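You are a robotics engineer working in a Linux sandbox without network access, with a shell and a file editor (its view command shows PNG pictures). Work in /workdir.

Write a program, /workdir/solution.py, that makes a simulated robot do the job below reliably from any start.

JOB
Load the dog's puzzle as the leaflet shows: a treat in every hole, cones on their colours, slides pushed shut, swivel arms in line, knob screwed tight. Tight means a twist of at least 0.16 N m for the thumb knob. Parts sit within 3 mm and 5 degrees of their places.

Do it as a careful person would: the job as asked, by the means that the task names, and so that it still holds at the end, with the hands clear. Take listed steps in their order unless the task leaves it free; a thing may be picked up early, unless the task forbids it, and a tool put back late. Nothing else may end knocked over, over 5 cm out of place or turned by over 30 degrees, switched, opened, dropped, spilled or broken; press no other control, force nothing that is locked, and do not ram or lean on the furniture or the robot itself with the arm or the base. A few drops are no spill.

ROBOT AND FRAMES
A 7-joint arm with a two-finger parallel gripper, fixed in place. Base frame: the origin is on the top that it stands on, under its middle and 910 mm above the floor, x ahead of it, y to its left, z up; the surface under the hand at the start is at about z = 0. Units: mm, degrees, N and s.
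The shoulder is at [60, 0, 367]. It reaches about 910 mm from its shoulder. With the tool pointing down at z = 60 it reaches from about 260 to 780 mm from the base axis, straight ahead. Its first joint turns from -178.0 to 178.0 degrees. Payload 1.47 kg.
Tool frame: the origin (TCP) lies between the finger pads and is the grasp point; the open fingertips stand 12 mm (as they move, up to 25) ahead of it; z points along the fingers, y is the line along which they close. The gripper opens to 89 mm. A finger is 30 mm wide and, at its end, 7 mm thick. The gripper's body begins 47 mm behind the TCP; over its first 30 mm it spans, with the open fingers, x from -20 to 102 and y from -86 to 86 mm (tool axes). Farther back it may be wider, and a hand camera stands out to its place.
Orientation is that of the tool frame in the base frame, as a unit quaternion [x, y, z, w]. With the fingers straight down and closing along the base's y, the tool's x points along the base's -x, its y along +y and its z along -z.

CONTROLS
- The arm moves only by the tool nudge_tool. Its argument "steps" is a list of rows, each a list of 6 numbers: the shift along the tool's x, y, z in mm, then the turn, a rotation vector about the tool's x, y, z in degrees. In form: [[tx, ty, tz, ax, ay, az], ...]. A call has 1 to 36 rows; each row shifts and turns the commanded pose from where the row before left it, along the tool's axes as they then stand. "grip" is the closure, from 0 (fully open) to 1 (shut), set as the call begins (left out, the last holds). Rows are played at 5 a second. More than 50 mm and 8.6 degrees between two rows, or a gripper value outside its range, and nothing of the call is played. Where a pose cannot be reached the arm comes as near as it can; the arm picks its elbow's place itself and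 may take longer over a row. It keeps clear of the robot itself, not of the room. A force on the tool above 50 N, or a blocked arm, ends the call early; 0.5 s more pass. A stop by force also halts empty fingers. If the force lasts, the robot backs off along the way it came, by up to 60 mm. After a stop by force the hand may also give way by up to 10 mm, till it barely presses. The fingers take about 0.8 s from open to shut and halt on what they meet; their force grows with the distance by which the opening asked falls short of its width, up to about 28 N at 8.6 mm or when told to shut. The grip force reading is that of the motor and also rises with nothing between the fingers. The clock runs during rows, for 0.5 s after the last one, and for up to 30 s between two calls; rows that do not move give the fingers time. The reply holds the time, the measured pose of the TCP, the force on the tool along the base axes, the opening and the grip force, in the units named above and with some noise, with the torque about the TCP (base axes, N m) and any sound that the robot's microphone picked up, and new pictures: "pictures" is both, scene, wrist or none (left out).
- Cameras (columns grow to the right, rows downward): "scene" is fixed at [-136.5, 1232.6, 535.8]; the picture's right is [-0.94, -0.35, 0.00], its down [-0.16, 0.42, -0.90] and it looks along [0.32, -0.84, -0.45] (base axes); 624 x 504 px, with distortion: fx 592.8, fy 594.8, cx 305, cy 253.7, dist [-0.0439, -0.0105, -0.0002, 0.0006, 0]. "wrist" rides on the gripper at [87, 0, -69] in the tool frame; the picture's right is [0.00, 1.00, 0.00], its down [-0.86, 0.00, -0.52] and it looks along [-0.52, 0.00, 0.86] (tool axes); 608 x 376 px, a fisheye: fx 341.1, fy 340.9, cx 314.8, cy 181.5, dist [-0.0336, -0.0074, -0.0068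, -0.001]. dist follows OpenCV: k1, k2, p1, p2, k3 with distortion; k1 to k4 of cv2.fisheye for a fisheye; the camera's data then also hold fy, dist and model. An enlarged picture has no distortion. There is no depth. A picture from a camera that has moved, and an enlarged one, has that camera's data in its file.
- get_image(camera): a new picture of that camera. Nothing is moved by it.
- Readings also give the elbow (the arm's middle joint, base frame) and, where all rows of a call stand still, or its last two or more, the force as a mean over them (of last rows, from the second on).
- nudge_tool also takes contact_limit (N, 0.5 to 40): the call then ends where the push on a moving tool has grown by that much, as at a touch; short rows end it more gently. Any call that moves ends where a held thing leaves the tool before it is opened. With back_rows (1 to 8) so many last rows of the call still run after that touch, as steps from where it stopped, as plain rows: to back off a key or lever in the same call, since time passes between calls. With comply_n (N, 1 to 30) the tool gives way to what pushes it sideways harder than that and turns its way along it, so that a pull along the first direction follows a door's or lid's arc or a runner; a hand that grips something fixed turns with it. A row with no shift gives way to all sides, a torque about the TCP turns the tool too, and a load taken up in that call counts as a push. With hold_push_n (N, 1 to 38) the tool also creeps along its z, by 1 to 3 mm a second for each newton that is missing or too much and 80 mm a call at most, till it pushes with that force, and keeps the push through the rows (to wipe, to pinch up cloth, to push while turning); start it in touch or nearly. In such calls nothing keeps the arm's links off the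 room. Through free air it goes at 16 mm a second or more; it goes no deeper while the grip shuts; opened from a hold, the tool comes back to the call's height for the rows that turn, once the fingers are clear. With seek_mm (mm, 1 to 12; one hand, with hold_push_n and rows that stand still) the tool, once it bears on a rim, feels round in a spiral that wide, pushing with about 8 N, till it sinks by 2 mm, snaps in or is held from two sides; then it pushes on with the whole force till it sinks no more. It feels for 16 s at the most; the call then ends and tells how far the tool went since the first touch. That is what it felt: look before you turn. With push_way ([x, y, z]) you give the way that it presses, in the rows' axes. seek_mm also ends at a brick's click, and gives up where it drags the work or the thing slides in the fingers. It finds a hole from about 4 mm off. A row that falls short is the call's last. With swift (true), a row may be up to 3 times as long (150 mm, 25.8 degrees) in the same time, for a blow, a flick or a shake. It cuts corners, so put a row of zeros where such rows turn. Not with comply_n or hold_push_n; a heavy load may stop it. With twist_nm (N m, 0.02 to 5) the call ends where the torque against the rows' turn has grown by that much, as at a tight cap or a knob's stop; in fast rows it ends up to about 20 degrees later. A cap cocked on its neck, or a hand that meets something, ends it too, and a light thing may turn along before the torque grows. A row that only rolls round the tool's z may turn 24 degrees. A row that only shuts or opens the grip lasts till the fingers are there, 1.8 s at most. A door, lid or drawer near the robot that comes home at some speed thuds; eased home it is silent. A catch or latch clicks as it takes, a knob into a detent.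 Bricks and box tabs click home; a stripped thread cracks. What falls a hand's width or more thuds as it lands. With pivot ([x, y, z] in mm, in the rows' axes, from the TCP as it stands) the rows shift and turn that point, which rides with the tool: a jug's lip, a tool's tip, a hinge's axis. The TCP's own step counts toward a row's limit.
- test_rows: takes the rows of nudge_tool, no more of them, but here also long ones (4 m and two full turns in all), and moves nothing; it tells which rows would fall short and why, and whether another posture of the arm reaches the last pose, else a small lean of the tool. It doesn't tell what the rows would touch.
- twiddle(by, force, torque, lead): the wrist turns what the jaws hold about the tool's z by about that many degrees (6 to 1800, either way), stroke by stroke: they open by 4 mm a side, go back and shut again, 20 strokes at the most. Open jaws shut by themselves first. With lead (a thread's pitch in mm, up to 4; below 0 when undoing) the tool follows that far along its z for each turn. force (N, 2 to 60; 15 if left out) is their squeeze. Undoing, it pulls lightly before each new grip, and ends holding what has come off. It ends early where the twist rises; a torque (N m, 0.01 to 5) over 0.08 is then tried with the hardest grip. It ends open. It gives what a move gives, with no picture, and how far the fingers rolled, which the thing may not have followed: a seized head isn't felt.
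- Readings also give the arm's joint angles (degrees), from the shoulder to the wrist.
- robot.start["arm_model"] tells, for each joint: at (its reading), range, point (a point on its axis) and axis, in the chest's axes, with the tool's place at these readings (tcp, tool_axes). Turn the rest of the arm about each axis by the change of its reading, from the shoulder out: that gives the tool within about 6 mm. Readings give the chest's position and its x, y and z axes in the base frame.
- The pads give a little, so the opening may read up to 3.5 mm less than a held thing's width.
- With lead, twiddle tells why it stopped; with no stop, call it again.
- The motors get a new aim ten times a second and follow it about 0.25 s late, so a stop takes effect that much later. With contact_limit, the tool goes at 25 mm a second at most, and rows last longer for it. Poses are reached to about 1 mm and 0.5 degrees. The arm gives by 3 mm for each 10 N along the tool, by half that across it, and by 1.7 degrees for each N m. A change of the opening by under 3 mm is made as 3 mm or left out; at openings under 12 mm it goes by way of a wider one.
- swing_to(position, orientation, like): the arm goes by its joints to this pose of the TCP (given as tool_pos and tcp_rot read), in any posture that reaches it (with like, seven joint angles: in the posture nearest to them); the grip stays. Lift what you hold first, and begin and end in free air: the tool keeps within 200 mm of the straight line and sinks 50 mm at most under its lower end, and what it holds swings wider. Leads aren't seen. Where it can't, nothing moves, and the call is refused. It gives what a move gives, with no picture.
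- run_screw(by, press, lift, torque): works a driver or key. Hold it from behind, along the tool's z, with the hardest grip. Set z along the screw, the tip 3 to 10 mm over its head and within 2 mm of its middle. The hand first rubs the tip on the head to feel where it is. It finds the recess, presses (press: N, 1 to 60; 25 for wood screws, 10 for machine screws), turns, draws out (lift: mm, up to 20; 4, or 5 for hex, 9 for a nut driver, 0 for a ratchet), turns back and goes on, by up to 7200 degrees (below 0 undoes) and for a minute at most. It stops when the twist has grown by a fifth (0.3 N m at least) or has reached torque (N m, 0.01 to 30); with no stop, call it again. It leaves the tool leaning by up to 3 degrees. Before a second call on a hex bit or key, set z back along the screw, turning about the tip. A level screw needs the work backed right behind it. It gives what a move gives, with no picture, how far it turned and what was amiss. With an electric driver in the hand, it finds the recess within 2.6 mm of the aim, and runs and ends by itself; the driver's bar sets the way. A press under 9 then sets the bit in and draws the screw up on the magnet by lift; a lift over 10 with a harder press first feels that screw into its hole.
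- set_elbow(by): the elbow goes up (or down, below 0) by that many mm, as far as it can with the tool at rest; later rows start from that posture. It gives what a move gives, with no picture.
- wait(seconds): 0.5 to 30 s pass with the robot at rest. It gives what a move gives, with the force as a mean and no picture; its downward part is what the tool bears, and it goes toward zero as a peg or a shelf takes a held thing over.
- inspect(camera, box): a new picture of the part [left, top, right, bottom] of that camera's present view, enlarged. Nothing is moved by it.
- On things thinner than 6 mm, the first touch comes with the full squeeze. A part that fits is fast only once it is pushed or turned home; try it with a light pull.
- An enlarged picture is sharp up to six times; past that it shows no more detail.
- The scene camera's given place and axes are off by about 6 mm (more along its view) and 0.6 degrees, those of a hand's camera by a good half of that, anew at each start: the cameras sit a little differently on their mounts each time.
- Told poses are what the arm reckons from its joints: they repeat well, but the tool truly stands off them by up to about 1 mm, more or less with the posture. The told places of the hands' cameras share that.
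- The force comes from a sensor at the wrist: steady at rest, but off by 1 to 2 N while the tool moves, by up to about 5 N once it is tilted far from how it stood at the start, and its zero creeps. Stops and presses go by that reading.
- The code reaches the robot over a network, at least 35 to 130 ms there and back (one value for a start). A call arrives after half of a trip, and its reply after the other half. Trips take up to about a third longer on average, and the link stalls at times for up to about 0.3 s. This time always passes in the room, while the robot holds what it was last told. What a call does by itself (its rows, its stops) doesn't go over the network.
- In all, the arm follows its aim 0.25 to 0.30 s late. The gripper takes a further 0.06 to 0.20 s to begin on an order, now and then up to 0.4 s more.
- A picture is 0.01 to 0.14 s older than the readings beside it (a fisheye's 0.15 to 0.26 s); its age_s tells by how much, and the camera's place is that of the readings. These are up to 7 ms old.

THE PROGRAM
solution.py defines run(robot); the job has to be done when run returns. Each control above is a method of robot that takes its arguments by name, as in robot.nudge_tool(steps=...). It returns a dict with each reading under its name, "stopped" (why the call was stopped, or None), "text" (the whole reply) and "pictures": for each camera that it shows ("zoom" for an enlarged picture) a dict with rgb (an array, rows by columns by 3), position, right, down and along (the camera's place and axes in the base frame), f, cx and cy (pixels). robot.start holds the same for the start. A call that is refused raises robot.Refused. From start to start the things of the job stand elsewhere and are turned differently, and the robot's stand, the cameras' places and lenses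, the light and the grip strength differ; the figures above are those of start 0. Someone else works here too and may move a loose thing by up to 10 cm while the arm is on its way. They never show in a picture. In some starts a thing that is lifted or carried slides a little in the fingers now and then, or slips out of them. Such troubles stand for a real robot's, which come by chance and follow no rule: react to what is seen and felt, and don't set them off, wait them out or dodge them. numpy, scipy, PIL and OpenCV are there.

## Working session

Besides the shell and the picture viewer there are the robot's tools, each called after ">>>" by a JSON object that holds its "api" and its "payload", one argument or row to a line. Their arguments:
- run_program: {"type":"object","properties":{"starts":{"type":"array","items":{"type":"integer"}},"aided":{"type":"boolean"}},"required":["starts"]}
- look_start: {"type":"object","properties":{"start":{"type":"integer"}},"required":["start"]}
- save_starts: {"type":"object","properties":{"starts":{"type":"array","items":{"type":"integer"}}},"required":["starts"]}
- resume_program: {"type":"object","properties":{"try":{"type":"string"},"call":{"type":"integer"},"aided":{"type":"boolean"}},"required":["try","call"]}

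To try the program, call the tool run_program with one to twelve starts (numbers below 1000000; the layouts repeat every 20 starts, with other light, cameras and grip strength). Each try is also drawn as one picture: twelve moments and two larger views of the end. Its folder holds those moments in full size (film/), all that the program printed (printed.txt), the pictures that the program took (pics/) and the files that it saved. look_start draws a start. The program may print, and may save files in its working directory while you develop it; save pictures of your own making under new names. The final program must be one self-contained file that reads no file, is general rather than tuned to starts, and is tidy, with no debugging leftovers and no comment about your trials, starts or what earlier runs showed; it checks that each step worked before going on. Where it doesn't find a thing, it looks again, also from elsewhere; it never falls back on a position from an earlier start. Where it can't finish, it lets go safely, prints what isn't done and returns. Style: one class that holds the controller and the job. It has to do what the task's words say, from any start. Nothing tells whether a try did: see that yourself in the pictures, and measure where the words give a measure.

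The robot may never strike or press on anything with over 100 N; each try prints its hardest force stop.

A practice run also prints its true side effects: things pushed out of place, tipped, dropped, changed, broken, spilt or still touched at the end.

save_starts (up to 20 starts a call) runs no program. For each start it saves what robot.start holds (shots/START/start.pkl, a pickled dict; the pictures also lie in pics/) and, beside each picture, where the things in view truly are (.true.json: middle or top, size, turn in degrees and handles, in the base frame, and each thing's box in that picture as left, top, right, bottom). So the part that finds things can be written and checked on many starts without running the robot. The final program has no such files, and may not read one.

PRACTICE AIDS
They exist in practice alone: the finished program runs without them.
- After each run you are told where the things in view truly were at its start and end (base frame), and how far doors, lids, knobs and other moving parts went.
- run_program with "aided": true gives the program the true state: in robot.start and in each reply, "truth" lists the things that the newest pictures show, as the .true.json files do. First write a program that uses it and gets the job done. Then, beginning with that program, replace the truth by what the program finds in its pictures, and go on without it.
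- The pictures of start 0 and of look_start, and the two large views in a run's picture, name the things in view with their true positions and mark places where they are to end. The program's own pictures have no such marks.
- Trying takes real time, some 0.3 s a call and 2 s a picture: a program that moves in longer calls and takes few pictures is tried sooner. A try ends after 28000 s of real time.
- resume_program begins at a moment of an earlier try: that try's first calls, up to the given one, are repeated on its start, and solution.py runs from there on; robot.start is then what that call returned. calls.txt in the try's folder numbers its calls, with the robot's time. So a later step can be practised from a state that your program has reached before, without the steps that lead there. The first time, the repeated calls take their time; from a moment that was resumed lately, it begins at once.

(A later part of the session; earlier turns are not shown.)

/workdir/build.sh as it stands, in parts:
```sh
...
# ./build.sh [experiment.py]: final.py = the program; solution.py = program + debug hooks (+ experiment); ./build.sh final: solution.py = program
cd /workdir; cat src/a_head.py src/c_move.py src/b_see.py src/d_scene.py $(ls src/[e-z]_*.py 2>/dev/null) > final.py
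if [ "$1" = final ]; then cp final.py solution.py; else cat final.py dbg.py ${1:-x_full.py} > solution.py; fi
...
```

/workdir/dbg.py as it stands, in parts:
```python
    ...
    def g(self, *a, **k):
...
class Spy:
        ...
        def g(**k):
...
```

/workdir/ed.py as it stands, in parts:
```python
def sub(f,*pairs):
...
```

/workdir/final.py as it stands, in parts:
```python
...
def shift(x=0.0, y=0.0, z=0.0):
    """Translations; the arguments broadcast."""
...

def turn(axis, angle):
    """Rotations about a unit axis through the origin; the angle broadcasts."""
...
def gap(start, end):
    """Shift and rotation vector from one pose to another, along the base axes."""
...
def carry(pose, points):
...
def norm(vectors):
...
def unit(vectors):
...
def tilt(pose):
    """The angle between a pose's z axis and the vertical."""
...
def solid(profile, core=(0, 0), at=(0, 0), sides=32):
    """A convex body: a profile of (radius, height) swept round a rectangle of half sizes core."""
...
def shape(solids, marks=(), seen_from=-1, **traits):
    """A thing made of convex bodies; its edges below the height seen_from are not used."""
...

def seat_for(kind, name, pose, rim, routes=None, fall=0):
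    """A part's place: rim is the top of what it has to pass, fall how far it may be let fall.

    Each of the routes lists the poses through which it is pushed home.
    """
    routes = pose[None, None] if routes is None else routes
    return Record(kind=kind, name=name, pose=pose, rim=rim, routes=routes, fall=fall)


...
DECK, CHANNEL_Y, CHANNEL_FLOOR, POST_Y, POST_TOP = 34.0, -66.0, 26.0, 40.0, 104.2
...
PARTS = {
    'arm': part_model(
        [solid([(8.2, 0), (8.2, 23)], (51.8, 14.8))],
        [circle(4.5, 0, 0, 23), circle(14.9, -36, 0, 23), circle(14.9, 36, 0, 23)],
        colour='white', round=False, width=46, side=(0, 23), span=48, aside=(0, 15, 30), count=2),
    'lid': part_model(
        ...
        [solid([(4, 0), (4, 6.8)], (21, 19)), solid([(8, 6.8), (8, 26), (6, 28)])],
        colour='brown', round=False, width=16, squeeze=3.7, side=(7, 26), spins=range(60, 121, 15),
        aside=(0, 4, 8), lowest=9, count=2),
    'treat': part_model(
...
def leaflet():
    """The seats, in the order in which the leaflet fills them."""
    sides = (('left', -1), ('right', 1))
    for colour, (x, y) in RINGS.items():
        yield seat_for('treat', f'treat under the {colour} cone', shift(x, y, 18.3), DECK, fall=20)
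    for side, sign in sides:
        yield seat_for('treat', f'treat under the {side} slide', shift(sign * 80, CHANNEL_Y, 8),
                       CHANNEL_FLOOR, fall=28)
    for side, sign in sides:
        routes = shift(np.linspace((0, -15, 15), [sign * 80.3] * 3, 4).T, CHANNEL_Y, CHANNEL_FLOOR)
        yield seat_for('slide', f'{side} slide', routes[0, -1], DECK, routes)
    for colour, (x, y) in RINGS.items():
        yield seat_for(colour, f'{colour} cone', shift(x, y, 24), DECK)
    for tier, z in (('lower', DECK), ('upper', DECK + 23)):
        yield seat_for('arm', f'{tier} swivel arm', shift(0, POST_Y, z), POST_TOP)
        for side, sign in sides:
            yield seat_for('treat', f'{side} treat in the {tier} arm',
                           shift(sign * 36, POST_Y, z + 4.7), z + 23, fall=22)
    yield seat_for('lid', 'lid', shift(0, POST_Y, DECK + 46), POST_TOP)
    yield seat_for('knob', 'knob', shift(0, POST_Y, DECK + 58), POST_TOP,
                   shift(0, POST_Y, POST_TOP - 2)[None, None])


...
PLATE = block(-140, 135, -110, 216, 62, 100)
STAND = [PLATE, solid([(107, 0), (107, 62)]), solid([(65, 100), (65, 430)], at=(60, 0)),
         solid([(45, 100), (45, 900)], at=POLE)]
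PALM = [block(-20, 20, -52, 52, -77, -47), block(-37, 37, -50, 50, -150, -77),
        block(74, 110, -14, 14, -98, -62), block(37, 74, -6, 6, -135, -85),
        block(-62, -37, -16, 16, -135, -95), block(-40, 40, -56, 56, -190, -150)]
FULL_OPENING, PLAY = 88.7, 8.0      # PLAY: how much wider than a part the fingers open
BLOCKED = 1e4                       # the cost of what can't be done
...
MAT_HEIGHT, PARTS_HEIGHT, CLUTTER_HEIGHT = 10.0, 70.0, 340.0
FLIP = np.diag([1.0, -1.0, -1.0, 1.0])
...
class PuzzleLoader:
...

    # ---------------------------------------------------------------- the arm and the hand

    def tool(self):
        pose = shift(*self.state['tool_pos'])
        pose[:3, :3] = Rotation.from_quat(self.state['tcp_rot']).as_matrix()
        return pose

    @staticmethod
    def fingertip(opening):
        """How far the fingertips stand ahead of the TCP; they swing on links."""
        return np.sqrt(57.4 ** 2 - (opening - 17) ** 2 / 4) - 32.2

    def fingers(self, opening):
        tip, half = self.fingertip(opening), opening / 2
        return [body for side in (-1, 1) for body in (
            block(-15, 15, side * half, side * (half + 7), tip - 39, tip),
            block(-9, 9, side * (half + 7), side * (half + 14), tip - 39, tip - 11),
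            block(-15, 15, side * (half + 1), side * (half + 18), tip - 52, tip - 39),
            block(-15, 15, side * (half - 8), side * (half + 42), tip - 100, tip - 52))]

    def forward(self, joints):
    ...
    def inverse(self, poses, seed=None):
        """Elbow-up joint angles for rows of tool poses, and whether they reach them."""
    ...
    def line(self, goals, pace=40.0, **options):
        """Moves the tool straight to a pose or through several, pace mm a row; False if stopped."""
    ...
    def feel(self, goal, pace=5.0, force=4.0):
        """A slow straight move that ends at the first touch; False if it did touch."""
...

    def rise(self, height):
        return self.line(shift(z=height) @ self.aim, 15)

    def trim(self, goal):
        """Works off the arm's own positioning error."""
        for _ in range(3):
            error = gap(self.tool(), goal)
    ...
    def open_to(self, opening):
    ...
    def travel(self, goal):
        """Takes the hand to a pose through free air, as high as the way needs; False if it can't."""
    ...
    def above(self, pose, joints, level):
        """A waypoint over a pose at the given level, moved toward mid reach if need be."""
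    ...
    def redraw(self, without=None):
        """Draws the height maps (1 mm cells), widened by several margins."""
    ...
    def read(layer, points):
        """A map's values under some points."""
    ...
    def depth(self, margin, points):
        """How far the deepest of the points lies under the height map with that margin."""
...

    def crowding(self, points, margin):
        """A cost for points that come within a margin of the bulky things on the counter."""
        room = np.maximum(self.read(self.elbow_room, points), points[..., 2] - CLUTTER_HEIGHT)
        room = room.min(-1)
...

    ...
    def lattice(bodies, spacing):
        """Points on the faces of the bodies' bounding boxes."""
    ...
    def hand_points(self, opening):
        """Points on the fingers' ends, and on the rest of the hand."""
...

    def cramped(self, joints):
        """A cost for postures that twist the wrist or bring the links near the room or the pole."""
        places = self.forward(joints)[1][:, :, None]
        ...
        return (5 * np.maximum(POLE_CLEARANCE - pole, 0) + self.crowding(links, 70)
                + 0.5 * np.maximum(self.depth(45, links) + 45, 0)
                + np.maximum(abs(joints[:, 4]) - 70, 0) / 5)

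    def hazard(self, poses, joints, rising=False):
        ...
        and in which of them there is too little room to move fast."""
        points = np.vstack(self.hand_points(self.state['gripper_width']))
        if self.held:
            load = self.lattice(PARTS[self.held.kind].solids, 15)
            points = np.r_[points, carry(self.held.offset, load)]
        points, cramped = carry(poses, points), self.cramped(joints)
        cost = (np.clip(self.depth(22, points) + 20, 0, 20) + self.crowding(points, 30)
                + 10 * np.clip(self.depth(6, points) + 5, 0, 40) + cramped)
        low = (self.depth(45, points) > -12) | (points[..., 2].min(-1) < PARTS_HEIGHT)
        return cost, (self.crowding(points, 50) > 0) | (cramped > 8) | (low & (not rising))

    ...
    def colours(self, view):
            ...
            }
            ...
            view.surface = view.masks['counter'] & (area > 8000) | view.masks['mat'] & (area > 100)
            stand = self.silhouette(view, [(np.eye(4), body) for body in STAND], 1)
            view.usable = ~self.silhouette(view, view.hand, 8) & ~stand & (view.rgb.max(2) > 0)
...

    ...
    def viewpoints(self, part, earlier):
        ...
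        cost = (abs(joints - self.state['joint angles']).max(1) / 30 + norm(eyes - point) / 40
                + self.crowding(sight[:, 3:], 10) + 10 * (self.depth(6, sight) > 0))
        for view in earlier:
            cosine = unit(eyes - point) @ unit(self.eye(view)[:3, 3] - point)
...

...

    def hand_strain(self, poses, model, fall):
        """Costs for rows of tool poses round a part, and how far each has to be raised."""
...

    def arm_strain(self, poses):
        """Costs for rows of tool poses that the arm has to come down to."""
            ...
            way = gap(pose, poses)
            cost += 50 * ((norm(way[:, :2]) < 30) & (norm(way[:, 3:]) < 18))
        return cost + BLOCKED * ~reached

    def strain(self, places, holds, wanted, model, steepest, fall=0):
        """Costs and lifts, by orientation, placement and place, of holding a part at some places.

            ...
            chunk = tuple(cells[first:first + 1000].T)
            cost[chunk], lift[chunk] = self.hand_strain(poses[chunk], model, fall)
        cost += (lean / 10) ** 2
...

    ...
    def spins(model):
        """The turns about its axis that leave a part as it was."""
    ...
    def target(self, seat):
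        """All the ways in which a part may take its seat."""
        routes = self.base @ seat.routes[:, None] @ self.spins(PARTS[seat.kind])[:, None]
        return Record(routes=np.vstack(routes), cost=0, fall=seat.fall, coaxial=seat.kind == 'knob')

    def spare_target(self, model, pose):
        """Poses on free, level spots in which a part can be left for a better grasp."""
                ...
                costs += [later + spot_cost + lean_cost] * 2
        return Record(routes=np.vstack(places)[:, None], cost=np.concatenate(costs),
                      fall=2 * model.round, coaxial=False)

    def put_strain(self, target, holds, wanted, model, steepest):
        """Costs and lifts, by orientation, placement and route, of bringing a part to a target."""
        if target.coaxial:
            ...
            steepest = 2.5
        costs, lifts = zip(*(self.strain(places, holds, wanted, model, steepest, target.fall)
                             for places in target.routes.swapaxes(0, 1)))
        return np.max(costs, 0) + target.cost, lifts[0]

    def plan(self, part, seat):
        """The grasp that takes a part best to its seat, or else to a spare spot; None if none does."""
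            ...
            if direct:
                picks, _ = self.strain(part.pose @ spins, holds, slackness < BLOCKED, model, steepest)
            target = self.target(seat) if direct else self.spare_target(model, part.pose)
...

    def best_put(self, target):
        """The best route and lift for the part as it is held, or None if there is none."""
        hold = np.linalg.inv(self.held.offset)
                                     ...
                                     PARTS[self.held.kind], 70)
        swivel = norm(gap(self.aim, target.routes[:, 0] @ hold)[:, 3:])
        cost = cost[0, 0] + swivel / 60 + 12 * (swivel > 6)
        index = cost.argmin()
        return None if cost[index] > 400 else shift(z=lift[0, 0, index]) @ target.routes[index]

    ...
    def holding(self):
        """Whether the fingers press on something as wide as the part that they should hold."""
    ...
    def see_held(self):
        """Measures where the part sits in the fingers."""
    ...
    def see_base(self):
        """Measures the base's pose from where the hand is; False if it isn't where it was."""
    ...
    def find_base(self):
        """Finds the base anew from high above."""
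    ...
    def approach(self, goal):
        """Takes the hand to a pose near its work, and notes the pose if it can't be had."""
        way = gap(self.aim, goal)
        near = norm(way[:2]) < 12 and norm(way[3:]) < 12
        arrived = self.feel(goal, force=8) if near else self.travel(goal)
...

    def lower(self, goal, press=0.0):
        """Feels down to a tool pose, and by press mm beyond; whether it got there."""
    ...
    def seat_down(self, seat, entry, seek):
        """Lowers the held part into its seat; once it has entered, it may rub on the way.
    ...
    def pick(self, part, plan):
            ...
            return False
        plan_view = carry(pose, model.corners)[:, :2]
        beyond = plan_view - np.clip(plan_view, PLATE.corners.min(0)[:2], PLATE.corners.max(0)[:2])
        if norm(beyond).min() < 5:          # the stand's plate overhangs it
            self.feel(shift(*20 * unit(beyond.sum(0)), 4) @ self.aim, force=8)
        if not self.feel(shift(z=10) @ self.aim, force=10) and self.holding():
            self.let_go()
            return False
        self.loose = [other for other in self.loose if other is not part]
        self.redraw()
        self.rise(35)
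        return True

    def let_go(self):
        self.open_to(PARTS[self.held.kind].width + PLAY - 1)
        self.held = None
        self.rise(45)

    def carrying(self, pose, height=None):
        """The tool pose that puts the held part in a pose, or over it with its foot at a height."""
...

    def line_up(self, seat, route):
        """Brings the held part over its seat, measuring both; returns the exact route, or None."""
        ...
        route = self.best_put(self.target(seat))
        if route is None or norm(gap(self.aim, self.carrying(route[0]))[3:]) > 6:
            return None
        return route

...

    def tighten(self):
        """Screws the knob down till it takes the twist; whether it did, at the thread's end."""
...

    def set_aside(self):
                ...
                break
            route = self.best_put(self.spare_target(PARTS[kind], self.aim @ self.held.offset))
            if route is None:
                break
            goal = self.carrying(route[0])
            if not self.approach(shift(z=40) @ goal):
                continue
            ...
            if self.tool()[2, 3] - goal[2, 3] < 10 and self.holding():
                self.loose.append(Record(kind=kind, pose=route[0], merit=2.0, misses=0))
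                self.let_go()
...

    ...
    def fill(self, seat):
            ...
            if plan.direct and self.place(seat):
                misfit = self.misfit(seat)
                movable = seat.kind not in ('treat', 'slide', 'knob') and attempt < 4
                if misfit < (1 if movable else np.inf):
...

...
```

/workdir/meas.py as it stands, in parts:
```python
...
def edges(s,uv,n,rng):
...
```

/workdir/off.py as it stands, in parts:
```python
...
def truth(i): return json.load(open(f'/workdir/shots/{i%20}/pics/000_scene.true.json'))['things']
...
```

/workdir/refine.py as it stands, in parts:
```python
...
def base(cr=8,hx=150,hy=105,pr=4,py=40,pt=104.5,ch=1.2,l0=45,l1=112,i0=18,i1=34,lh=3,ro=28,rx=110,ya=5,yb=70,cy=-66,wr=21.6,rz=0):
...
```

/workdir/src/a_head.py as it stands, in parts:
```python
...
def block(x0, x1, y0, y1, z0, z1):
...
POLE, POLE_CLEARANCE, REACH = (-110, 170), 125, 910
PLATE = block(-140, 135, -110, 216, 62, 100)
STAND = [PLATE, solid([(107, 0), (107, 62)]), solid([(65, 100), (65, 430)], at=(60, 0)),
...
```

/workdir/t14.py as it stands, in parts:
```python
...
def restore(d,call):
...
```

```bash
cd /workdir; python - <<'E'
from ed import sub
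sub('src/a_head.py','PLATE = block(-140, 135, -110, 216, 62, 100)','PLATE = block(-138, 138, -130, 216, 68.5, 102)')
E
./build.sh; python t24.py | head -60 | cut -c1-170; cat ed.py | head -20; cat build.sh
```

```text
(np.float64(2.430418229326929), np.int64(4), np.float64(126.54362909924413), np.float64(361.72230761373686), array([-59.94, -20.82,   0.  , 174.65,   0.47,  46.15,   1.27
[-7.87 -1.17  0.85  2.48 12.3  25.4 ]
0 83 [-0.58  1.47 18.87]
1 16 [0.69 1.56 4.68]
2 12 [-2.34 -0.21  2.68]
3 63 [-10.93  -2.47   7.02]
4 83 [-0.35  1.05 23.8 ]
5 24 [-0.38  1.17  2.52]
6 6 [-2.13 -0.93  1.59]
7 53 [-10.79  -3.17   4.64]
8 14 [-3.66  1.12  8.05]
9 6 [-3.72 -0.3   7.52]
10 33 [-8.88 -2.06 42.96]
12 4 [-0.42  4.11  7.5 ]
left 30 [ 91. 246. 147.] lean 55 short 60.0 plate 21 b4 col 191 pole 40 [119.   8.  -0. 154. -48.  66. 158.] True
left 30 [100. 327. 116.] lean 55 short 141.0 plate 77 b4 col 294 pole 208 [ 99.  37.  -3. 112. -18.  84. 173.] False
left 30 [-29. 266. 119.] lean 30 short 80.0 plate 21 b1 col 230 pole 34 [123.   5.  -0. 152. -34.  47. -51.] True
left 30 [ 11. 263. 119.] lean 55 short 77.0 plate 14 b10 col 234 pole 26 [123.  25.  -0. 133. -28.  74. -85.] True
left 30 [ 30. 381. 129.] lean 55 short 195.0 plate 135 b4 col 352 pole 217 [  96.   47.    1.   90.   -5.   98. -173.] False
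left 88.7 [108. 191. 125.] lean 0 short 5.0 plate 11 b0 col 101 pole 144 [  76.  -30.   -0.  179.    0.   26. -153.] False
left 88.7 [109. 190. 131.] lean 0 short 4.0 plate 16 b0 col 133 pole 152 [ 75. -33.   0. 179.   0.  29.  24.] False
left 88.7 [  5. 199. 126.] lean 0 short 13.0 plate 12 b0 col 145 pole 44 [105. -26.   0. 179.   0.  24.  29.] False
left 88.7 [ 58. 362.  45.] lean 20 short 176.0 plate 68 b10 col 274 pole 189 [ 99.  28.  -5. 134. -12.  37. 173.] False
left 88.7 [ 18. 245. 103.] lean 30 short 59.0 plate 10 b0 col 188 pole 30 [110.   9.  -0. 151. -19.  49. -89.] True
left 88.7 [ 21. 262. 138.] lean 20 short 76.0 plate 37 b0 col 200 pole 32 [ 108.   -7.   -0.  161.  -28.   40. -103.] True
left 88.7 [  7. 189. 142.] lean 30 short 3.0 plate 10 b4 col 136 pole 28 [  96.   -6.    0.  159.   11.   56. -114.] True
left 88.7 [  0. 236. 130.] lean 40 short 50.0 plate 24 b0 col 197 pole 67 [115.  12.  -0. 142. -13.  65.  74.] True
left 88.7 [-11. 258. 127.] lean 55 short 72.0 plate 14 b4 col 203 pole 21 [132.  21.  -0. 138. -34.  72. 153.] True
front 30 [255. 179. 124.] lean 0 short 150.0 plate 84 b10 col 158 pole 260 [  42.  -11.   -0.  170.    0.   20. -161.] True
front 30 [183. -31. 131.] lean 30 short 78.0 plate 24 b0 col 61 pole 259 [   7.  -20.    0.  176.  -18.   53. -129.] True
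front 30 [184. -34.  89.] lean 30 short 79.0 plate 16 b0 col 61 pole 295 [-24.  -2.   0. 171.  10.  41. 164.] True
front 30 [205. -39.  26.] lean 20 short 100.0 plate 13 b9 col 80 pole 291 [ -19.   17.    3.  169.   73.   17. -173.] False
front 30 [205. -32.  21.] lean 0 short 100.0 plate 9 b3 col 88 pole 305 [ -12.   28.    0.  179.    0.  -31. -105.] False
front 30 [242.  33.  86.] lean 0 short 137.0 plate 46 b10 col 81 pole 267 [  10.  -13.   -0.  179.    0.    8. -159.] False
front 30 [261. 161. 146.] lean 0 short 156.0 plate 105 b4 col 156 pole 261 [  39.  -19.   -0.  171.    0.   27. -154.] True
front 30 [175.  23. 119.] lean 20 short 70.0 plate 10 b0 col 59 pole 229 [  13.  -28.   -0.  179.   -2.   46. -148.] False
front 88.7 [203. 179. 136.] lean 55 short 98.0 plate 42 b4 col 122 pole 281 [  7.  -3.  -0. 174.  76.  57. -63.] True
front 88.7 [163.  20.  84.] lean 55 short 58.0 plate 13 b4 col 83 pole 251 [ 46.  19.  -0. 159. -21.  57.  79.] True
front 88.7 [245. -18. 124.] lean 0 short 140.0 plate 59 b4 col 119 pole 339 [ -6. -35.   0. 179.   0.  29.  45.] False
front 88.7 [155. 101. 138.] lean 55 short 50.0 plate 10 b10 col 62 pole 225 [-12.  -3.  -0. 172.  40.  63.  52.] True
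front 88.7 [189. -46. 146.] lean 55 short 84.0 plate 44 b0 col 70 pole 286 [ 24.   2.  -0. 163. -28.  68. -38.] True
front 88.7 [211. 178. 102.] lean 0 short 106.0 plate 14 b5 col 159 pole 234 [ 50.  -9.  -0. 176.   0.  13. 126.] True
front 88.7 [136. 105. 111.] lean 30 short 31.0 plate 9 b4 col 72 pole 157 [ 63.  -9.  -0. 172.  -9.  48. -73.] True
front 88.7 [118. 205. 145.] lean 10 short 13.0 plate 21 b0 col 114 pole 122 [  71.  -44.    0.  179.   12.   29. -115.] False
front 88.7 [159.  56. 144.] lean 55 short 54.0 plate 38 b0 col 69 pole 234 [ 49.   7.  -0. 156. -10.  72. 117.] True
front 88.7 [251. -43. 135.] lean 0 short 146.0 plate 95 b0 col 85 pole 315 [-13. -35.   0. 179.   0.  31. 173.] False
front 88.7 [280.  16. 140.] lean 0 short 175.0 plate 105 b10 col 110 pole 326 [  4. -27.  -0. 179.   0.  28. 170.] True
front 88.7 [189.  35. 100.] lean 30 short 84.0 plate 11 b0 col 78 pole 271 [  7.  -5.   0. 171.   9.  44. -84.] True
right 30 [  90. -203.  111.] lean 0 short 123.0 plate 43 b7 col 117 pole 314 [-82. -20.  -0. 179.   0.  18. 146.] False
right 30 [   1. -199.  138.] lean 0 short 119.0 plate 44 b4 col 140 pole 325 [-106.  -30.   -0.  179.    0.   29.   47.] False
right 30 [  16. -185.   95.] lean 0 short 105.0 plate 29 b3 col 79 pole 289 [-103.  -17.   -0.  179.   -0.   12. -173.] False
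right 30 [103. -91. 148.] lean 55 short 11.0 plate 10 b0 col 68 pole 301 [-49.   5.  -0. 158.  -7.  72.  62.] True
right 30 [  20. -184.   52.] lean 0 short 104.0 plate 12 b10 col 78 pole 284 [-102.    8.   -1.  179.   -2.  -10. -173.] False
right 30 [   8. -197.  149.] lean 0 short 117.0 plate 47 b4 col 147 pole 317 [-105.  -36.   -0.  179.    0.   35.   92.] False
right 30 [  88. -188.   55.] lean 0 short 108.0 plate 12 b8 col 124 pole 341 [-81.   7.   0. 179.  -0.  -8.  43.] False
right 30 [ 100. -200.   72.] lean 0 short 120.0 plate 32 b10 col 93 pole 322 [ -79.   -1.   -0.  179.    0.    0. -173.] False
right 30 [  75. -188.   53.] lean 0 short 108.0 plate 13 b10 col 79 pole 310 [ -85.    8.   -0.  179.   -0.   -9. -167.] False
right 30 [   3. -198.   31.] lean 0 short 118.0 plate 10 b3 col 147 pole 318 [-106.   18.    0.  176.   -0.  -15.  -99.] True
right 30 [ -19. -146.  147.] lean 20 short 66.0 plate 19 b0 col 109 pole 282 [-100.  -37.   -0.  179.  -24.   48.  -69.] False
right 88.7 [  51. -174.   52.] lean 10 short 94.0 plate 11 b3 col 65 pole 281 [-82.   8.  -0. 172.  91.  10. 109.] True
def sub(f,*pairs):
    f='/workdir/'+(f if '.' in f else __import__('glob').glob(f'/workdir/src/{f}_*')[0][9:]);s=open(f).read()
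    for a,b in zip(pairs[::2],pairs[1::2]):
        assert s.count(a)==1,(f,a,s.count(a)); s=s.replace(a,b)
    open(f,'w').write(s)
#!/bin/bash
# ./build.sh [experiment.py]: final.py = the program; solution.py = program + debug hooks (+ experiment); ./build.sh final: solution.py = program
cd /workdir; cat src/a_head.py src/c_move.py src/b_see.py src/d_scene.py $(ls src/[e-z]_*.py 2>/dev/null) > final.py
if [ "$1" = final ]; then cp final.py solution.py; else cat final.py dbg.py ${1:-x_full.py} > solution.py; fi
python -c "import ast;ast.parse(open('solution.py').read())"
```

```bash
cd /workdir; cp -r src src_018; python - <<'E'
from ed import sub
sub('a',
'''def seat_for(kind, name, pose, rim, routes=None, fall=0):
    """A part's place: rim is the top of what it has to pass, fall how far it may be let fall.

    Each of the routes lists the poses through which it is pushed home.
    """
    routes = pose[None, None] if routes is None else routes
    return Record(kind=kind, name=name, pose=pose, rim=rim, routes=routes, fall=fall)
''','''def seat_for(kind, name, pose, rim, entries=None, fall=0):
    """A part's place: rim is the top of what it has to pass, fall how far it may be let fall.

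    The entries are poses in which it is set down, to be pushed or screwed home from there.
    """
    entries = pose[None] if entries is None else entries
    return Record(kind=kind, name=name, pose=pose, rim=rim, entries=entries, fall=fall)
''',
'''width=16, squeeze=3.7, side=(7, 26), spins=range(60, 121, 15),
        aside=(0, 4, 8), lowest=9, count=2),''','''width=16, squeeze=3.7, side=(7, 26), spins=range(0, 180, 30),
        aside=(0, 4, 8), lowest=9, count=2),''',
'''        routes = shift(np.linspace((0, -15, 15), [sign * 80.3] * 3, 4).T, CHANNEL_Y, CHANNEL_FLOOR)
        yield seat_for('slide', f'{side} slide', routes[0, -1], DECK, routes)
''','''        yield seat_for('slide', f'{side} slide', shift(sign * 80.3, CHANNEL_Y, CHANNEL_FLOOR), DECK,
                       shift((0, -12, 12), CHANNEL_Y, CHANNEL_FLOOR))
''',
"shift(0, POST_Y, POST_TOP - 2)[None, None])","shift(0, POST_Y, POST_TOP - 2)[None])",
'''STAND = [PLATE, solid(''','''PLATE_AND_BELOW = block(-138, 138, -130, 216, -50, 102)
STAND = [solid(''',
"solid([(107, 0), (107, 62)]), solid([(65, 100), (65, 430)], at=(60, 0)),","solid([(107, 0), (107, 20)]), solid([(65, 100), (65, 430)], at=(60, 0)),",
)
sub('b',"for body in STAND], 1)","for body in STAND + [PLATE]], 1)")
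sub('c',
'''    def rise(self, height):
        return self.line(shift(z=height) @ self.aim, 15)
''','''    def rise(self, height):
        """Lifts the hand, stepping out from under the stand's plate first."""
        for pose in self.detour(self.aim):
            self.feel(pose, force=8)
        return self.line(shift(z=height) @ self.aim, 15)
''',
'''    def crowding(self, points, margin):''','''    @staticmethod
    def clearance(points, box=PLATE_AND_BELOW):
        """How far the nearest of the points is from a box that stands along the base axes."""
        return norm(points - np.clip(points, box.corners.min(0), box.corners.max(0))).min(-1)

    def crowding(self, points, margin):''',
'''    def cramped(self, joints):''','''    def outer_points(self):
        """Points on the hand as it is and on its load, in the tool frame."""
        points = list(self.hand_points(self.state['gripper_width']))
        if self.held:
            points += [carry(self.held.offset, body.edges[::3, :3])
                       for body in PARTS[self.held.kind].solids]
        return np.vstack(points)

    def detour(self, pose):
        """The poses, one higher and one to its side, that lead from under the stand's plate.

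        There are none if the hand and its load can rise as they are.
        """
        points = carry(pose, self.outer_points())
        points = points[points[:, 2] < np.quantile(points[:, 2], 0.6)]
        if self.clearance(points) > 2.5:
            return []
        bearings = turn(Z, np.arange(0, 360, 15))[:, None, :3, 0]
        best, way = np.inf, []
        for height in range(0, 21, 4):
            offsets = np.arange(0, 61, 3)[:, None] * bearings + height * Z
            swept = points + offsets[:, :, None]
            free = (self.clearance(swept, PLATE) > 2.5) & (self.depth(2, swept) < -1.5)
            out = np.logical_and.accumulate(free, 1) & (self.clearance(swept) > 6)
            for offset in offsets[out]:
                if norm(offset) < best:
                    best, way = norm(offset), [shift(z=height) @ pose, shift(*offset) @ pose]
        return way

    def cramped(self, joints):''',
'''                + 0.5 * np.maximum(self.depth(45, links) + 45, 0)
''','''                + 0.5 * np.maximum(self.depth(45, links) + 45, 0)
                + np.maximum(50 - self.clearance(links), 0)
''',
'''        points = np.vstack(self.hand_points(self.state['gripper_width']))
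        if self.held:
            load = self.lattice(PARTS[self.held.kind].solids, 15)
            points = np.r_[points, carry(self.held.offset, load)]
        points, cramped = carry(poses, points), self.cramped(joints)
        cost = (np.clip(self.depth(22, points) + 20, 0, 20) + self.crowding(points, 30)
                + 10 * np.clip(self.depth(6, points) + 5, 0, 40) + cramped)
        low = (self.depth(45, points) > -12) | (points[..., 2].min(-1) < PARTS_HEIGHT)
''','''        points, cramped = carry(poses, self.outer_points()), self.cramped(joints)
        plate = self.clearance(points)
        cost = (np.clip(self.depth(22, points) + 20, 0, 20) + self.crowding(points, 30)
                + 10 * np.clip(self.depth(6, points) + 5, 0, 40) + cramped
                + np.maximum(22 - plate, 0) + 50 * np.maximum(6 - plate, 0))
        low = (self.depth(45, points) > -12) | (points[..., 2].min(-1) < PARTS_HEIGHT) | (plate < 30)
''')
sub('d',"+ self.crowding(sight[:, 3:], 10) + 10 * (self.depth(6, sight) > 0))",
"""+ self.crowding(sight[:, 3:], 10)
                + 10 * ((self.depth(6, sight) > 0) | (self.clearance(sight, PLATE) < 6)))""")
s=open('src/e_plan.py').read()
a=s.index('    def hand_strain');b=s.index('    def arm_strain')
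s=s[:a]+'''    def pushes(self):
        """Tool poses in a slide's frame in which the shut fingers bear on its knob from behind."""
        spin, pitch, lean = np.reshape(np.meshgrid((-90, 90), np.arange(-50, 51, 10), (0, 15, 30)), (3, -1))
        attitudes = turn(Y, -lean) @ turn(Z, spin) @ turn(Y, pitch) @ FLIP
        x, y, z = np.moveaxis(carry(attitudes, self.lattice(self.fingers(PLAY)[::4], 2)), 2, 0)
        low = z < z.min(1, keepdims=True) + 12
        front = np.where(low, x, -np.inf).max(1)
        middle = (y * low).sum(1) / low.sum(1)
        holds = shift(-8 - front, -middle, 14 - z.min(1)) @ attitudes
        return shift(y=(0, -5, 5)) @ holds[:, None]

    def hand_strain(self, poses, width, fall, sideways):
        """Costs for rows of tool poses round a part, and how far each has to be raised.

        Only a hand that may come in sideways can work under the stand's plate.
        """
        ends, rest = self.hand_points(width + PLAY)
        ends[:, 2] += self.fingertip(width) - self.fingertip(width + PLAY)
        ends = carry(poses, ends)
        sunk = self.depth(2, ends) + 1.5
        lift = np.clip(sunk, 0, fall)
        clear = self.depth(0, ends) + 0.5 <= lift
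        ends, rest = (points + lift[clear, None, None] * Z
                      for points in (ends[clear], carry(poses[clear], rest)))
        hand = np.concatenate([ends[:, ::3], rest], 1)
        plate = self.clearance(hand)
        overhung = plate < 4
        if sideways:
            plate[overhung] = self.clearance(hand[overhung] + 10 * Z, PLATE)
        cost = np.full(len(poses), BLOCKED)
        cost[clear] = (lift[clear] + np.clip(self.depth(6, ends) + 3.5, 0, 8)
                       + 80 * (sunk[clear] > fall) + 120 * (self.depth(6, rest) > -2)
                       + BLOCKED * ((self.depth(2, rest) > -1) | (plate < 2))
                       + 2 * np.clip(self.depth(12, rest) + 8, 0, 15)
                       + 0.2 * np.clip(self.depth(22, rest) + 20, 0, 30)
                       + np.maximum(14 - plate, 0) ** 2 / 2 + 30 * overhung + self.crowding(hand, 30))
        return cost, lift

'''+s[b:]
open('src/e_plan.py','w').write(s)
sub('e',
"def strain(self, places, holds, wanted, model, steepest, fall=0):","def strain(self, places, holds, wanted, width, steepest, fall=0, sideways=False):",
"self.hand_strain(poses[chunk], model, fall)","self.hand_strain(poses[chunk], width, fall, sideways)",
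'''        routes = self.base @ seat.routes[:, None] @ self.spins(PARTS[seat.kind])[:, None]
        return Record(routes=np.vstack(routes), cost=0, fall=seat.fall, coaxial=seat.kind == 'knob')
''','''        places = self.base @ seat.entries[:, None] @ self.spins(PARTS[seat.kind])
        return Record(places=np.vstack(places), cost=0, fall=seat.fall, coaxial=seat.kind == 'knob')
''',
"Record(routes=np.vstack(places)[:, None], cost=np.concatenate(costs),","Record(places=np.vstack(places), cost=np.concatenate(costs),",
'''by orientation, placement and route, of bringing''','''by orientation, placement and place, of bringing''',
'''        costs, lifts = zip(*(self.strain(places, holds, wanted, model, steepest, target.fall)
                             for places in target.routes.swapaxes(0, 1)))
        return np.max(costs, 0) + target.cost, lifts[0]
''','''        cost, lift = self.strain(target.places, holds, wanted, model.width, steepest, target.fall, True)
        return cost + target.cost, lift
''',
"picks, _ = self.strain(part.pose @ spins, holds, slackness < BLOCKED, model, steepest)","picks, _ = self.strain(part.pose @ spins, holds, slackness < BLOCKED, model.width, steepest)",
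'"""The best route and lift for the part as it is held, or None if there is none."""','"""The best pose in which to let go of the part as it is held, or None if there is none."""',
"target.routes[:, 0] @ hold","target.places @ hold",
"@ target.routes[index]","@ target.places[index]",
"cost += 50 * ((norm(way[:, :2]) < 30)","cost += 120 * ((norm(way[:, :2]) < 30)",
)
s=open('src/f_job.py').read()
a=s.index('    def line_up');b=s.index('    def tighten')
s=s[:a]+'''    def way_in(self, seat, entry):
        """The tool poses that lead the held part from over its seat to just above the rim."""
        over = self.carrying(entry, seat.rim + 3)
        way = [*self.detour(over)[::-1], over]
        return [shift(z=15) @ way[0], *way[:-1], over]

    def line_up(self, seat, entry):
        """Brings the held part over its seat, measuring both; returns its exact entry, or None."""
        low = self.way_in(seat, entry)[0]
        stops = [low]
        if norm(gap(self.aim, low)[:3]) > 40:
            joints = self.inverse(low[None])[0][0]
            stops[:0] = [pose for pose, _ in self.above(low, joints, low[2, 3] + POST_TOP - seat.rim)]
        for stop in stops:
            if not self.approach(stop):
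                return None
            if not self.see_base():
                self.find_base()
                return None
        self.redraw()
        if not self.see_held():
            return None
        entry = self.best_put(self.target(seat))
        if entry is None or norm(gap(self.aim, self.carrying(entry))[3:]) > 6:
            return None
        return entry

    def place(self, seat):
        """Sets the held part in its seat and lets go of it; False if it was lost or is still held."""
        offsets = [(0, 0), (0, 0), (0, 0.8), (0, -0.8), (0.9, 0), (-0.9, 0), (0, 0), (0, 0)]
        for _ in range(len(offsets) + 3):
            if not (offsets and self.holding()):
                break
            entry = self.best_put(self.target(seat))
            if entry is None:
                break
            entry = self.line_up(seat, entry)
            if entry is None:
                continue
            entry = shift(*self.base[:3, :2] @ offsets.pop(0)) @ entry
            way = self.way_in(seat, entry)[1:]
            if all(self.approach(pose) for pose in way):
                self.trim(way[-1])
                if self.seat_down(seat, entry, seek=len(offsets) < 2 and seat.kind != 'treat'):
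                    if seat.kind == 'knob':
                        return self.tighten()
                    self.let_go()
                    return True
            self.line(shift(z=max(way[-1][2, 3] - self.aim[2, 3], 0)) @ self.aim, 8)
            self.rise(15)
        return False

    def push_shut(self, seat):
        """Pushes a slide from the middle of its channel to the end; returns its misfit."""
        self.open_to(PLAY)
        holds, misfit = self.pushes(), np.inf
        for _ in range(4):
            end = self.base @ seat.pose @ turn(Z, 0 if seat.pose[0, 3] > 0 else 180)
            places = end @ shift(x=np.linspace(-100, 0, 6))
            cost, _ = self.strain(places, holds, np.ones(holds.shape[:2], bool), 0, 60, sideways=True)
            cost = cost.max(2) + cost.mean(2) + [0, 2, 2]
            hold = holds[np.unravel_index(cost.argmin(), cost.shape)]
            start = places[0] @ hold
            if self.approach(shift(z=35) @ start) and self.lower(start):
                if any(self.feel(end @ shift(x=-8) @ hold, 5, 8) for _ in range(2)):
                    self.feel(end @ shift(x=4) @ hold, 1, 4)
                self.feel(shift(*-8 * end[:3, 0]) @ self.aim)
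            else:
                self.balked.append(start)
            self.rise(45)
            misfit = self.misfit(seat)
            if misfit < 1:
                break
        return misfit

'''+s[b:]
open('src/f_job.py','w').write(s)
sub('f',
"near = norm(way[:2]) < 12 and norm(way[3:]) < 12","near = norm(way[:2]) < 65 and norm(way[3:]) < 12",
'''        plan_view = carry(pose, model.corners)[:, :2]
        beyond = plan_view - np.clip(plan_view, PLATE.corners.min(0)[:2], PLATE.corners.max(0)[:2])
        if norm(beyond).min() < 5:          # the stand's plate overhangs it
            self.feel(shift(*20 * unit(beyond.sum(0)), 4) @ self.aim, force=8)
        if not self.feel(shift(z=10) @ self.aim, force=10) and self.holding():
            self.let_go()
            return False
        self.loose = [other for other in self.loose if other is not part]
        self.redraw()
        self.rise(35)
''','''        self.loose = [other for other in self.loose if other is not part]
        self.redraw()
        way = self.detour(self.aim) or [shift(z=10) @ self.aim]
        if not self.feel(way, force=10) and self.holding():
            self.loose.append(part)
            self.let_go()
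            self.redraw()
            return False
        self.rise(35)
''',
'''            route = self.best_put(self.spare_target(PARTS[kind], self.aim @ self.held.offset))
            if route is None:
                break
            goal = self.carrying(route[0])
''','''            spot = self.best_put(self.spare_target(PARTS[kind], self.aim @ self.held.offset))
            if spot is None:
                break
            goal = self.carrying(spot)
''',
"self.carrying(route[0]))[3:]) > 6:\n                continue\n            goal[:3, 3] += (route[0] -","self.carrying(spot))[3:]) > 6:\n                continue\n            goal[:3, 3] += (spot -",
"pose=route[0], merit","pose=spot, merit",
"                misfit = self.misfit(seat)\n                movable","                misfit = self.push_shut(seat) if seat.kind == 'slide' else self.misfit(seat)\n                movable",
)
E
./build.sh; grep -n "route" final.py
```

```text
407:        best, route = np.inf, None
417:                best, route = cost, legs
418:        return all(self.follow(leg) for leg in route)
```

```bash
cd /workdir; python - <<'E'
from ed import sub
sub('f',
'''    def approach(self, goal):
        """Takes the hand to a pose near its work, and notes the pose if it can't be had."""''',
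'''    def approach(self, goal, *onward):
        """Takes the hand to a pose near its work, then on by touch; notes what can't be had."""''',
"near = norm(way[:2]) < 65 and","near = norm(way[:2]) < 12 and",
'''else self.travel(goal)
        if not arrived''','''else self.travel(goal)
        arrived = arrived and (not onward or self.feel(onward, force=8))
        if not arrived''',
"if all(self.approach(pose) for pose in way):","if self.approach(*way):",
"self.rise(2)","self.line(shift(z=2) @ self.aim)",
'''            self.loose.append(part)
            self.let_go()
            self.redraw()
''','''            self.loose.append(part)
            self.redraw()
            self.let_go()
''',
"return [shift(z=15) @ way[0], *way[:-1], over]","return [shift(z=15) @ way[0], *way]")
sub('e','''        places = self.base @ seat.entries[:, None] @ self.spins(PARTS[seat.kind])
        return Record(places=np.vstack(places), cost=0, fall=seat.fall, coaxial=seat.kind == 'knob')
''','''        model = PARTS[seat.kind]
        places = np.vstack(self.base @ seat.entries[:, None] @ self.spins(model))
        overhung = self.clearance(carry(places, model.edges[:, :3])) < 4
        return Record(places=places, cost=30 * overhung, fall=seat.fall, coaxial=seat.kind == 'knob')
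''')
E
./build.sh; cat > t27.py <<'E'
from t14 import *
c,part,seat=restore('runs/015_start8',302);c.balked=[]
S=list(leaflet())
def fine(c,pose,op):
    return c.clearance(carry(pose,c.lattice(c.fingers(op)+PALM,2)),PLATE)
for lay in (8,4,3,2,18):
    b=[x for x in truth(lay) if 'base' in x['name']][0]
    if lay!=8: c.base=shift(*b['centre'][:2])@turn(Z,b['yaw']);c.elbow_room[:]=500;c.loose=[part];c.ground[:]=0
    for k in (4,5):
        seat=S[k];c.seated=S[:k];c.held=None;c.redraw();t=time.time();p=c.plan(part,seat);t=time.time()-t
        if p is None or not p.direct: print(lay,k,p and p.cost,'indirect');continue
        c.held=Record(kind='treat',offset=np.linalg.inv(p.hold));c.state=dict(c.state,gripper_width=21.2);c.aim=part.pose@p.spin@p.hold
        e=c.best_put(c.target(seat));w=c.way_in(seat,e);g=c.carrying(e)
        print(lay,k,'cost %.0f %.1fs lean %.0f lift %.1f'%(p.cost,t,180-tilt(g),e[2,3]-8),[(q-g)[:3,3].round() for q in w],'plate',[round(fine(c,q,21),1) for q in w],round(fine(c,g,29),1),c.inverse(g[None])[0].round())
        c.held=None;c.state=dict(c.state,gripper_width=29);print('   out',[(q-g)[:3,3].round() for q in c.detour(g)])
    holds=c.pushes()
    for k in (6,7):
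        seat=S[k];c.seated=S[:k];c.redraw()
        end = c.base @ seat.pose @ turn(Z, 0 if seat.pose[0, 3] > 0 else 180)
        places = end @ shift(x=np.linspace(-100, 0, 6))
        cost, _ = c.strain(places, holds, np.ones(holds.shape[:2], bool), 0, 60, sideways=True)
        cost = cost.max(2) + cost.mean(2) + [0, 2, 2];i=np.unravel_index(cost.argmin(), cost.shape);h=holds[i]
        print(lay,k,'push %.0f'%cost.min(),i,h[:3,3].round(),h[:3,2],[round(fine(c,q@h,8),1) for q in places],c.inverse(places@h)[0][:,3].round())
E
python t27.py 2>&1 | sed 's/np.float64//g;s/np.int64//g;s/array//g'
```

```text
8 4 cost 45 1.6s lean 20 lift 17.6 [([ 0.,  0., 18.]), ([0., 0., 3.])] plate [(71.4), (71.3)] 68.5 [[-10.   8.   0. 168.  31.  24.   7.]]
   out []
8 5 78.72639594088255 indirect
8 6 push 11872 ((17), (1)) [-32.  -9.  45.] [ 0.43  0.5  -0.75] [(0.0), (0.5), (6.2), (17.4), (27.2), (39.4)] [159. 160. 161. 162. 162. 162.]
8 7 push 156 ((14), (2)) [-32.   9.  45.] [ 0.43 -0.5  -0.75] [(66.5), (52.0), (37.6), (23.2), (9.4), (0.0)] [151. 153. 155. 157. 158. 160.]
4 4 cost 34 0.8s lean 10 lift 21.5 [([ 0.,  0., 18.]), ([0., 0., 3.])] plate [(90.4), (90.1)] 87.1 [[ -6.   5.   0. 170.  30.  13.  12.]]
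   out []
4 5 cost 45 1.8s lean 20 lift 20.6 [([ 0.,  0., 18.]), ([0., 0., 3.])] plate [(10.4), (13.9)] 17.4 [[-52.   6.  -0. 170. -16.  24.  -4.]]
   out []
4 6 push 27 ((23), (0)) [-32.  -3.  44.] [ 0.47  0.34 -0.81] [(16.2), (18.8), (21.6), (24.9), (36.6), (47.5)] [163. 164. 164. 165. 165. 164.]
4 7 push 14 ((19), (0)) [-26.   3.  45.] [ 0.24 -0.34 -0.91] [(84.9), (70.1), (55.5), (40.9), (26.9), (16.9)] [161. 163. 164. 166. 167. 168.]
3 4 cost 27 0.8s lean 0 lift 24.8 [([ 0.,  0., 18.]), ([0., 0., 3.])] plate [(47.4), (46.3)] 43.6 [[ 73.  15.  -0. 157.  -0.   9.  58.]]
   out []
3 5 57.46767895794975 indirect
3 6 push 72 ((27), (1)) [-19.  -7.  41.] [ 0.    0.17 -0.98] [(8.0), (8.0), (10.8), (13.0), (19.4), (34.1)] [170. 168. 165. 162. 158. 155.]
3 7 push 63 ((31), (2)) [-25.   5.  41.] [ 0.26  0.   -0.97] [(27.2), (9.2), (6.0), (6.0), (6.0), (4.0)] [151. 155. 158. 162. 165. 169.]
2 4 cost 35 0.8s lean 10 lift 21.5 [([ 0.,  0., 18.]), ([0., 0., 3.])] plate [(25.2), (27.8)] 28.1 [[ 59.   5.   0. 171.  47.  12.  17.]]
   out []
2 5 cost 53 1.8s lean 30 lift 17.0 [([ 0.,  0., 19.]), ([0., 0., 4.])] plate [(16.0), (23.5)] 25.2 [[  4.   8.   0. 171.   7.  31.   0.]]
   out []
2 6 push 11909 ((49), (0)) [-26.  -4.  45.] [ 0.22  0.5  -0.84] [(20.0), (21.3), (22.6), (23.9), (25.2), (26.5)] [171. 170. 169. 168. 166. 165.]
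2 7 push 29 ((20), (0)) [-32.   3.  44.] [ 0.47 -0.34 -0.81] [(26.2), (24.9), (23.6), (22.3), (21.0), (19.7)] [153. 156. 159. 161. 164. 166.]
18 4 cost 47 1.8s lean 20 lift 20.2 [([ 0.,  0., 18.]), ([0., 0., 3.])] plate [(19.6), (24.4)] 23.3 [[ 34.   3.  -0. 174.  47.  22.   5.]]
   out []
18 5 cost 51 1.8s lean 30 lift 17.0 [([ 0.,  0., 19.]), ([0., 0., 4.])] plate [(18.1), (25.4)] 27.3 [[-18.   9.  -0. 169. -15.  32.  -1.]]
   out []
18 6 push 252 ((44), (1)) [-32.  -8.  44.] [ 0.47  0.34 -0.81] [(26.6), (27.2), (27.9), (28.6), (29.2), (29.9)] [168. 169. 171. 172. 172. 172.]
18 7 push 233 ((7), (2)) [-26.  11.  45.] [ 0.2  -0.64 -0.74] [(25.8), (25.1), (24.4), (23.7), (23.0), (22.4)] [156. 157. 158. 159. 160. 160.]
```

```bash
cd /workdir; cat > t28.py <<'E'
from t14 import *
c,part,seat=restore('runs/015_start8',302);c.balked=[]
S=list(leaflet())
lay,k=int(sys.argv[1]),int(sys.argv[2])
b=[x for x in truth(lay) if 'base' in x['name']][0]
if lay!=8: c.base=shift(*b['centre'][:2])@turn(Z,b['yaw']);c.elbow_room[:]=500;c.loose=[part];c.ground[:]=0
holds=c.pushes();seat=S[k];c.seated=S[:k];c.redraw()
end = c.base @ seat.pose @ turn(Z, 0 if seat.pose[0, 3] > 0 else 180)
places = end @ shift(x=np.linspace(-100, 0, 6))
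for i,h in enumerate(holds[:,0]):
    P=places@h
    hs=c.hand_strain(P,0,0,True)[0];a=c.arm_strain(P)
    if (a<1e4).sum()>3: print(i,h[:3,2].round(2),np.minimum(hs,999).round(),np.minimum(a,999).round())
E
python t28.py 2 6; python t28.py 8 6
```

```text
5 [ 0.32  0.77 -0.56] [  2.   4.  36. 156. 999. 999.] [  1.   1.   1.   1.   1. 999.]
11 [ 0.38  0.64 -0.66] [ 36.  36.  16.  32. 999.  36.] [  1.   1.   1.   1. 999. 999.]
17 [ 0.43  0.5  -0.75] [999. 999. 999. 156.  16.  13.] [  1.   1.   1.   1. 999. 999.]
21 [ 0.    0.34 -0.94] [999.   6.   0.   0.   0.   0.] [999. 999.  28.  19.  12.   6.]
42 [-0.    0.34 -0.94] [  6. 156. 999. 156.   6.   0.] [999.  18.  11.   5.   1.   0.]
48 [-0.    0.5  -0.87] [  6. 999. 999. 156.   6.   0.] [1. 0. 0. 0. 0. 0.]
49 [ 0.22  0.5  -0.84] [  0.  36. 156. 999.  33.   0.] [2. 1. 0. 0. 0. 0.]
50 [ 0.43  0.5  -0.75] [  0.   6. 156. 156. 999.   6.] [0. 0. 0. 0. 0. 0.]
54 [-0.    0.64 -0.77] [  6. 999. 999. 156.   6.   2.] [0. 0. 0. 0. 0. 0.]
55 [ 0.2   0.64 -0.74] [  2.  36. 999. 999.  11.  20.] [0. 0. 0. 0. 0. 0.]
56 [ 0.38  0.64 -0.66] [  2.   6. 999. 999. 156.  36.] [0. 0. 0. 0. 0. 0.]
60 [-0.    0.77 -0.64] [999. 999. 999. 999. 999. 999.] [0. 0. 0. 0. 0. 0.]
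61 [ 0.17  0.77 -0.62] [999. 999. 999. 999. 999. 999.] [0. 0. 0. 0. 0. 0.]
62 [ 0.32  0.77 -0.56] [999. 999. 999. 999. 999. 999.] [0. 0. 0. 0. 0. 0.]
4 [ 0.17  0.77 -0.62] [ 71.  38. 156. 999. 999. 999.] [  1.   1.   1.   1. 999. 999.]
5 [ 0.32  0.77 -0.56] [999.   7.  36. 156. 999. 999.] [1. 1. 1. 1. 1. 1.]
10 [ 0.2   0.64 -0.74] [999.  88.  24.  33. 153.  20.] [  1.   1.   1.   1. 999. 999.]
11 [ 0.38  0.64 -0.66] [999.  28.  16.  32. 999.  36.] [1. 1. 1. 1. 1. 1.]
16 [ 0.22  0.5  -0.84] [999. 999.  15.   6.   2.   2.] [  1.   1.   1.   1. 999. 999.]
17 [ 0.43  0.5  -0.75] [999. 999. 106.   6.  16.  16.] [1. 1. 1. 1. 1. 1.]
23 [ 0.47  0.34 -0.81] [999. 999. 999. 999. 999. 156.] [1. 1. 1. 1. 1. 1.]
42 [-0.    0.34 -0.94] [ 77. 201. 999. 156.   5.   0.] [15. 13. 11.  7.  4.  1.]
43 [ 0.24  0.34 -0.91] [999. 999. 999. 156.  36.   2.] [7. 9. 9. 8. 6. 4.]
44 [ 0.47  0.34 -0.81] [999. 999. 999. 191. 999.  17.] [0. 0. 1. 1. 1. 1.]
48 [-0.    0.5  -0.87] [ 89. 999. 999. 156.   6.   0.] [0. 0. 0. 0. 0. 0.]
49 [ 0.22  0.5  -0.84] [999. 999. 165. 999.  33.   0.] [0. 0. 0. 0. 0. 0.]
50 [ 0.43  0.5  -0.75] [999. 999. 256. 156. 999.  20.] [0. 0. 0. 0. 0. 0.]
54 [-0.    0.64 -0.77] [999. 999. 999. 156.   6.   4.] [0. 0. 0. 0. 0. 0.]
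55 [ 0.2   0.64 -0.74] [999. 120. 156. 999.  11.  20.] [0. 0. 0. 0. 0. 0.]
56 [ 0.38  0.64 -0.66] [999.  34. 999. 999. 156.  36.] [0. 0. 0. 0. 0. 0.]
60 [-0.    0.77 -0.64] [999. 999. 999. 999. 999. 999.] [0. 0. 0. 0. 0. 0.]
61 [ 0.17  0.77 -0.62] [999. 999. 999. 999. 999. 999.] [0. 0. 0. 0. 0. 0.]
62 [ 0.32  0.77 -0.56] [999. 999. 999. 999. 999. 999.] [0. 0. 0. 0. 0. 0.]
```

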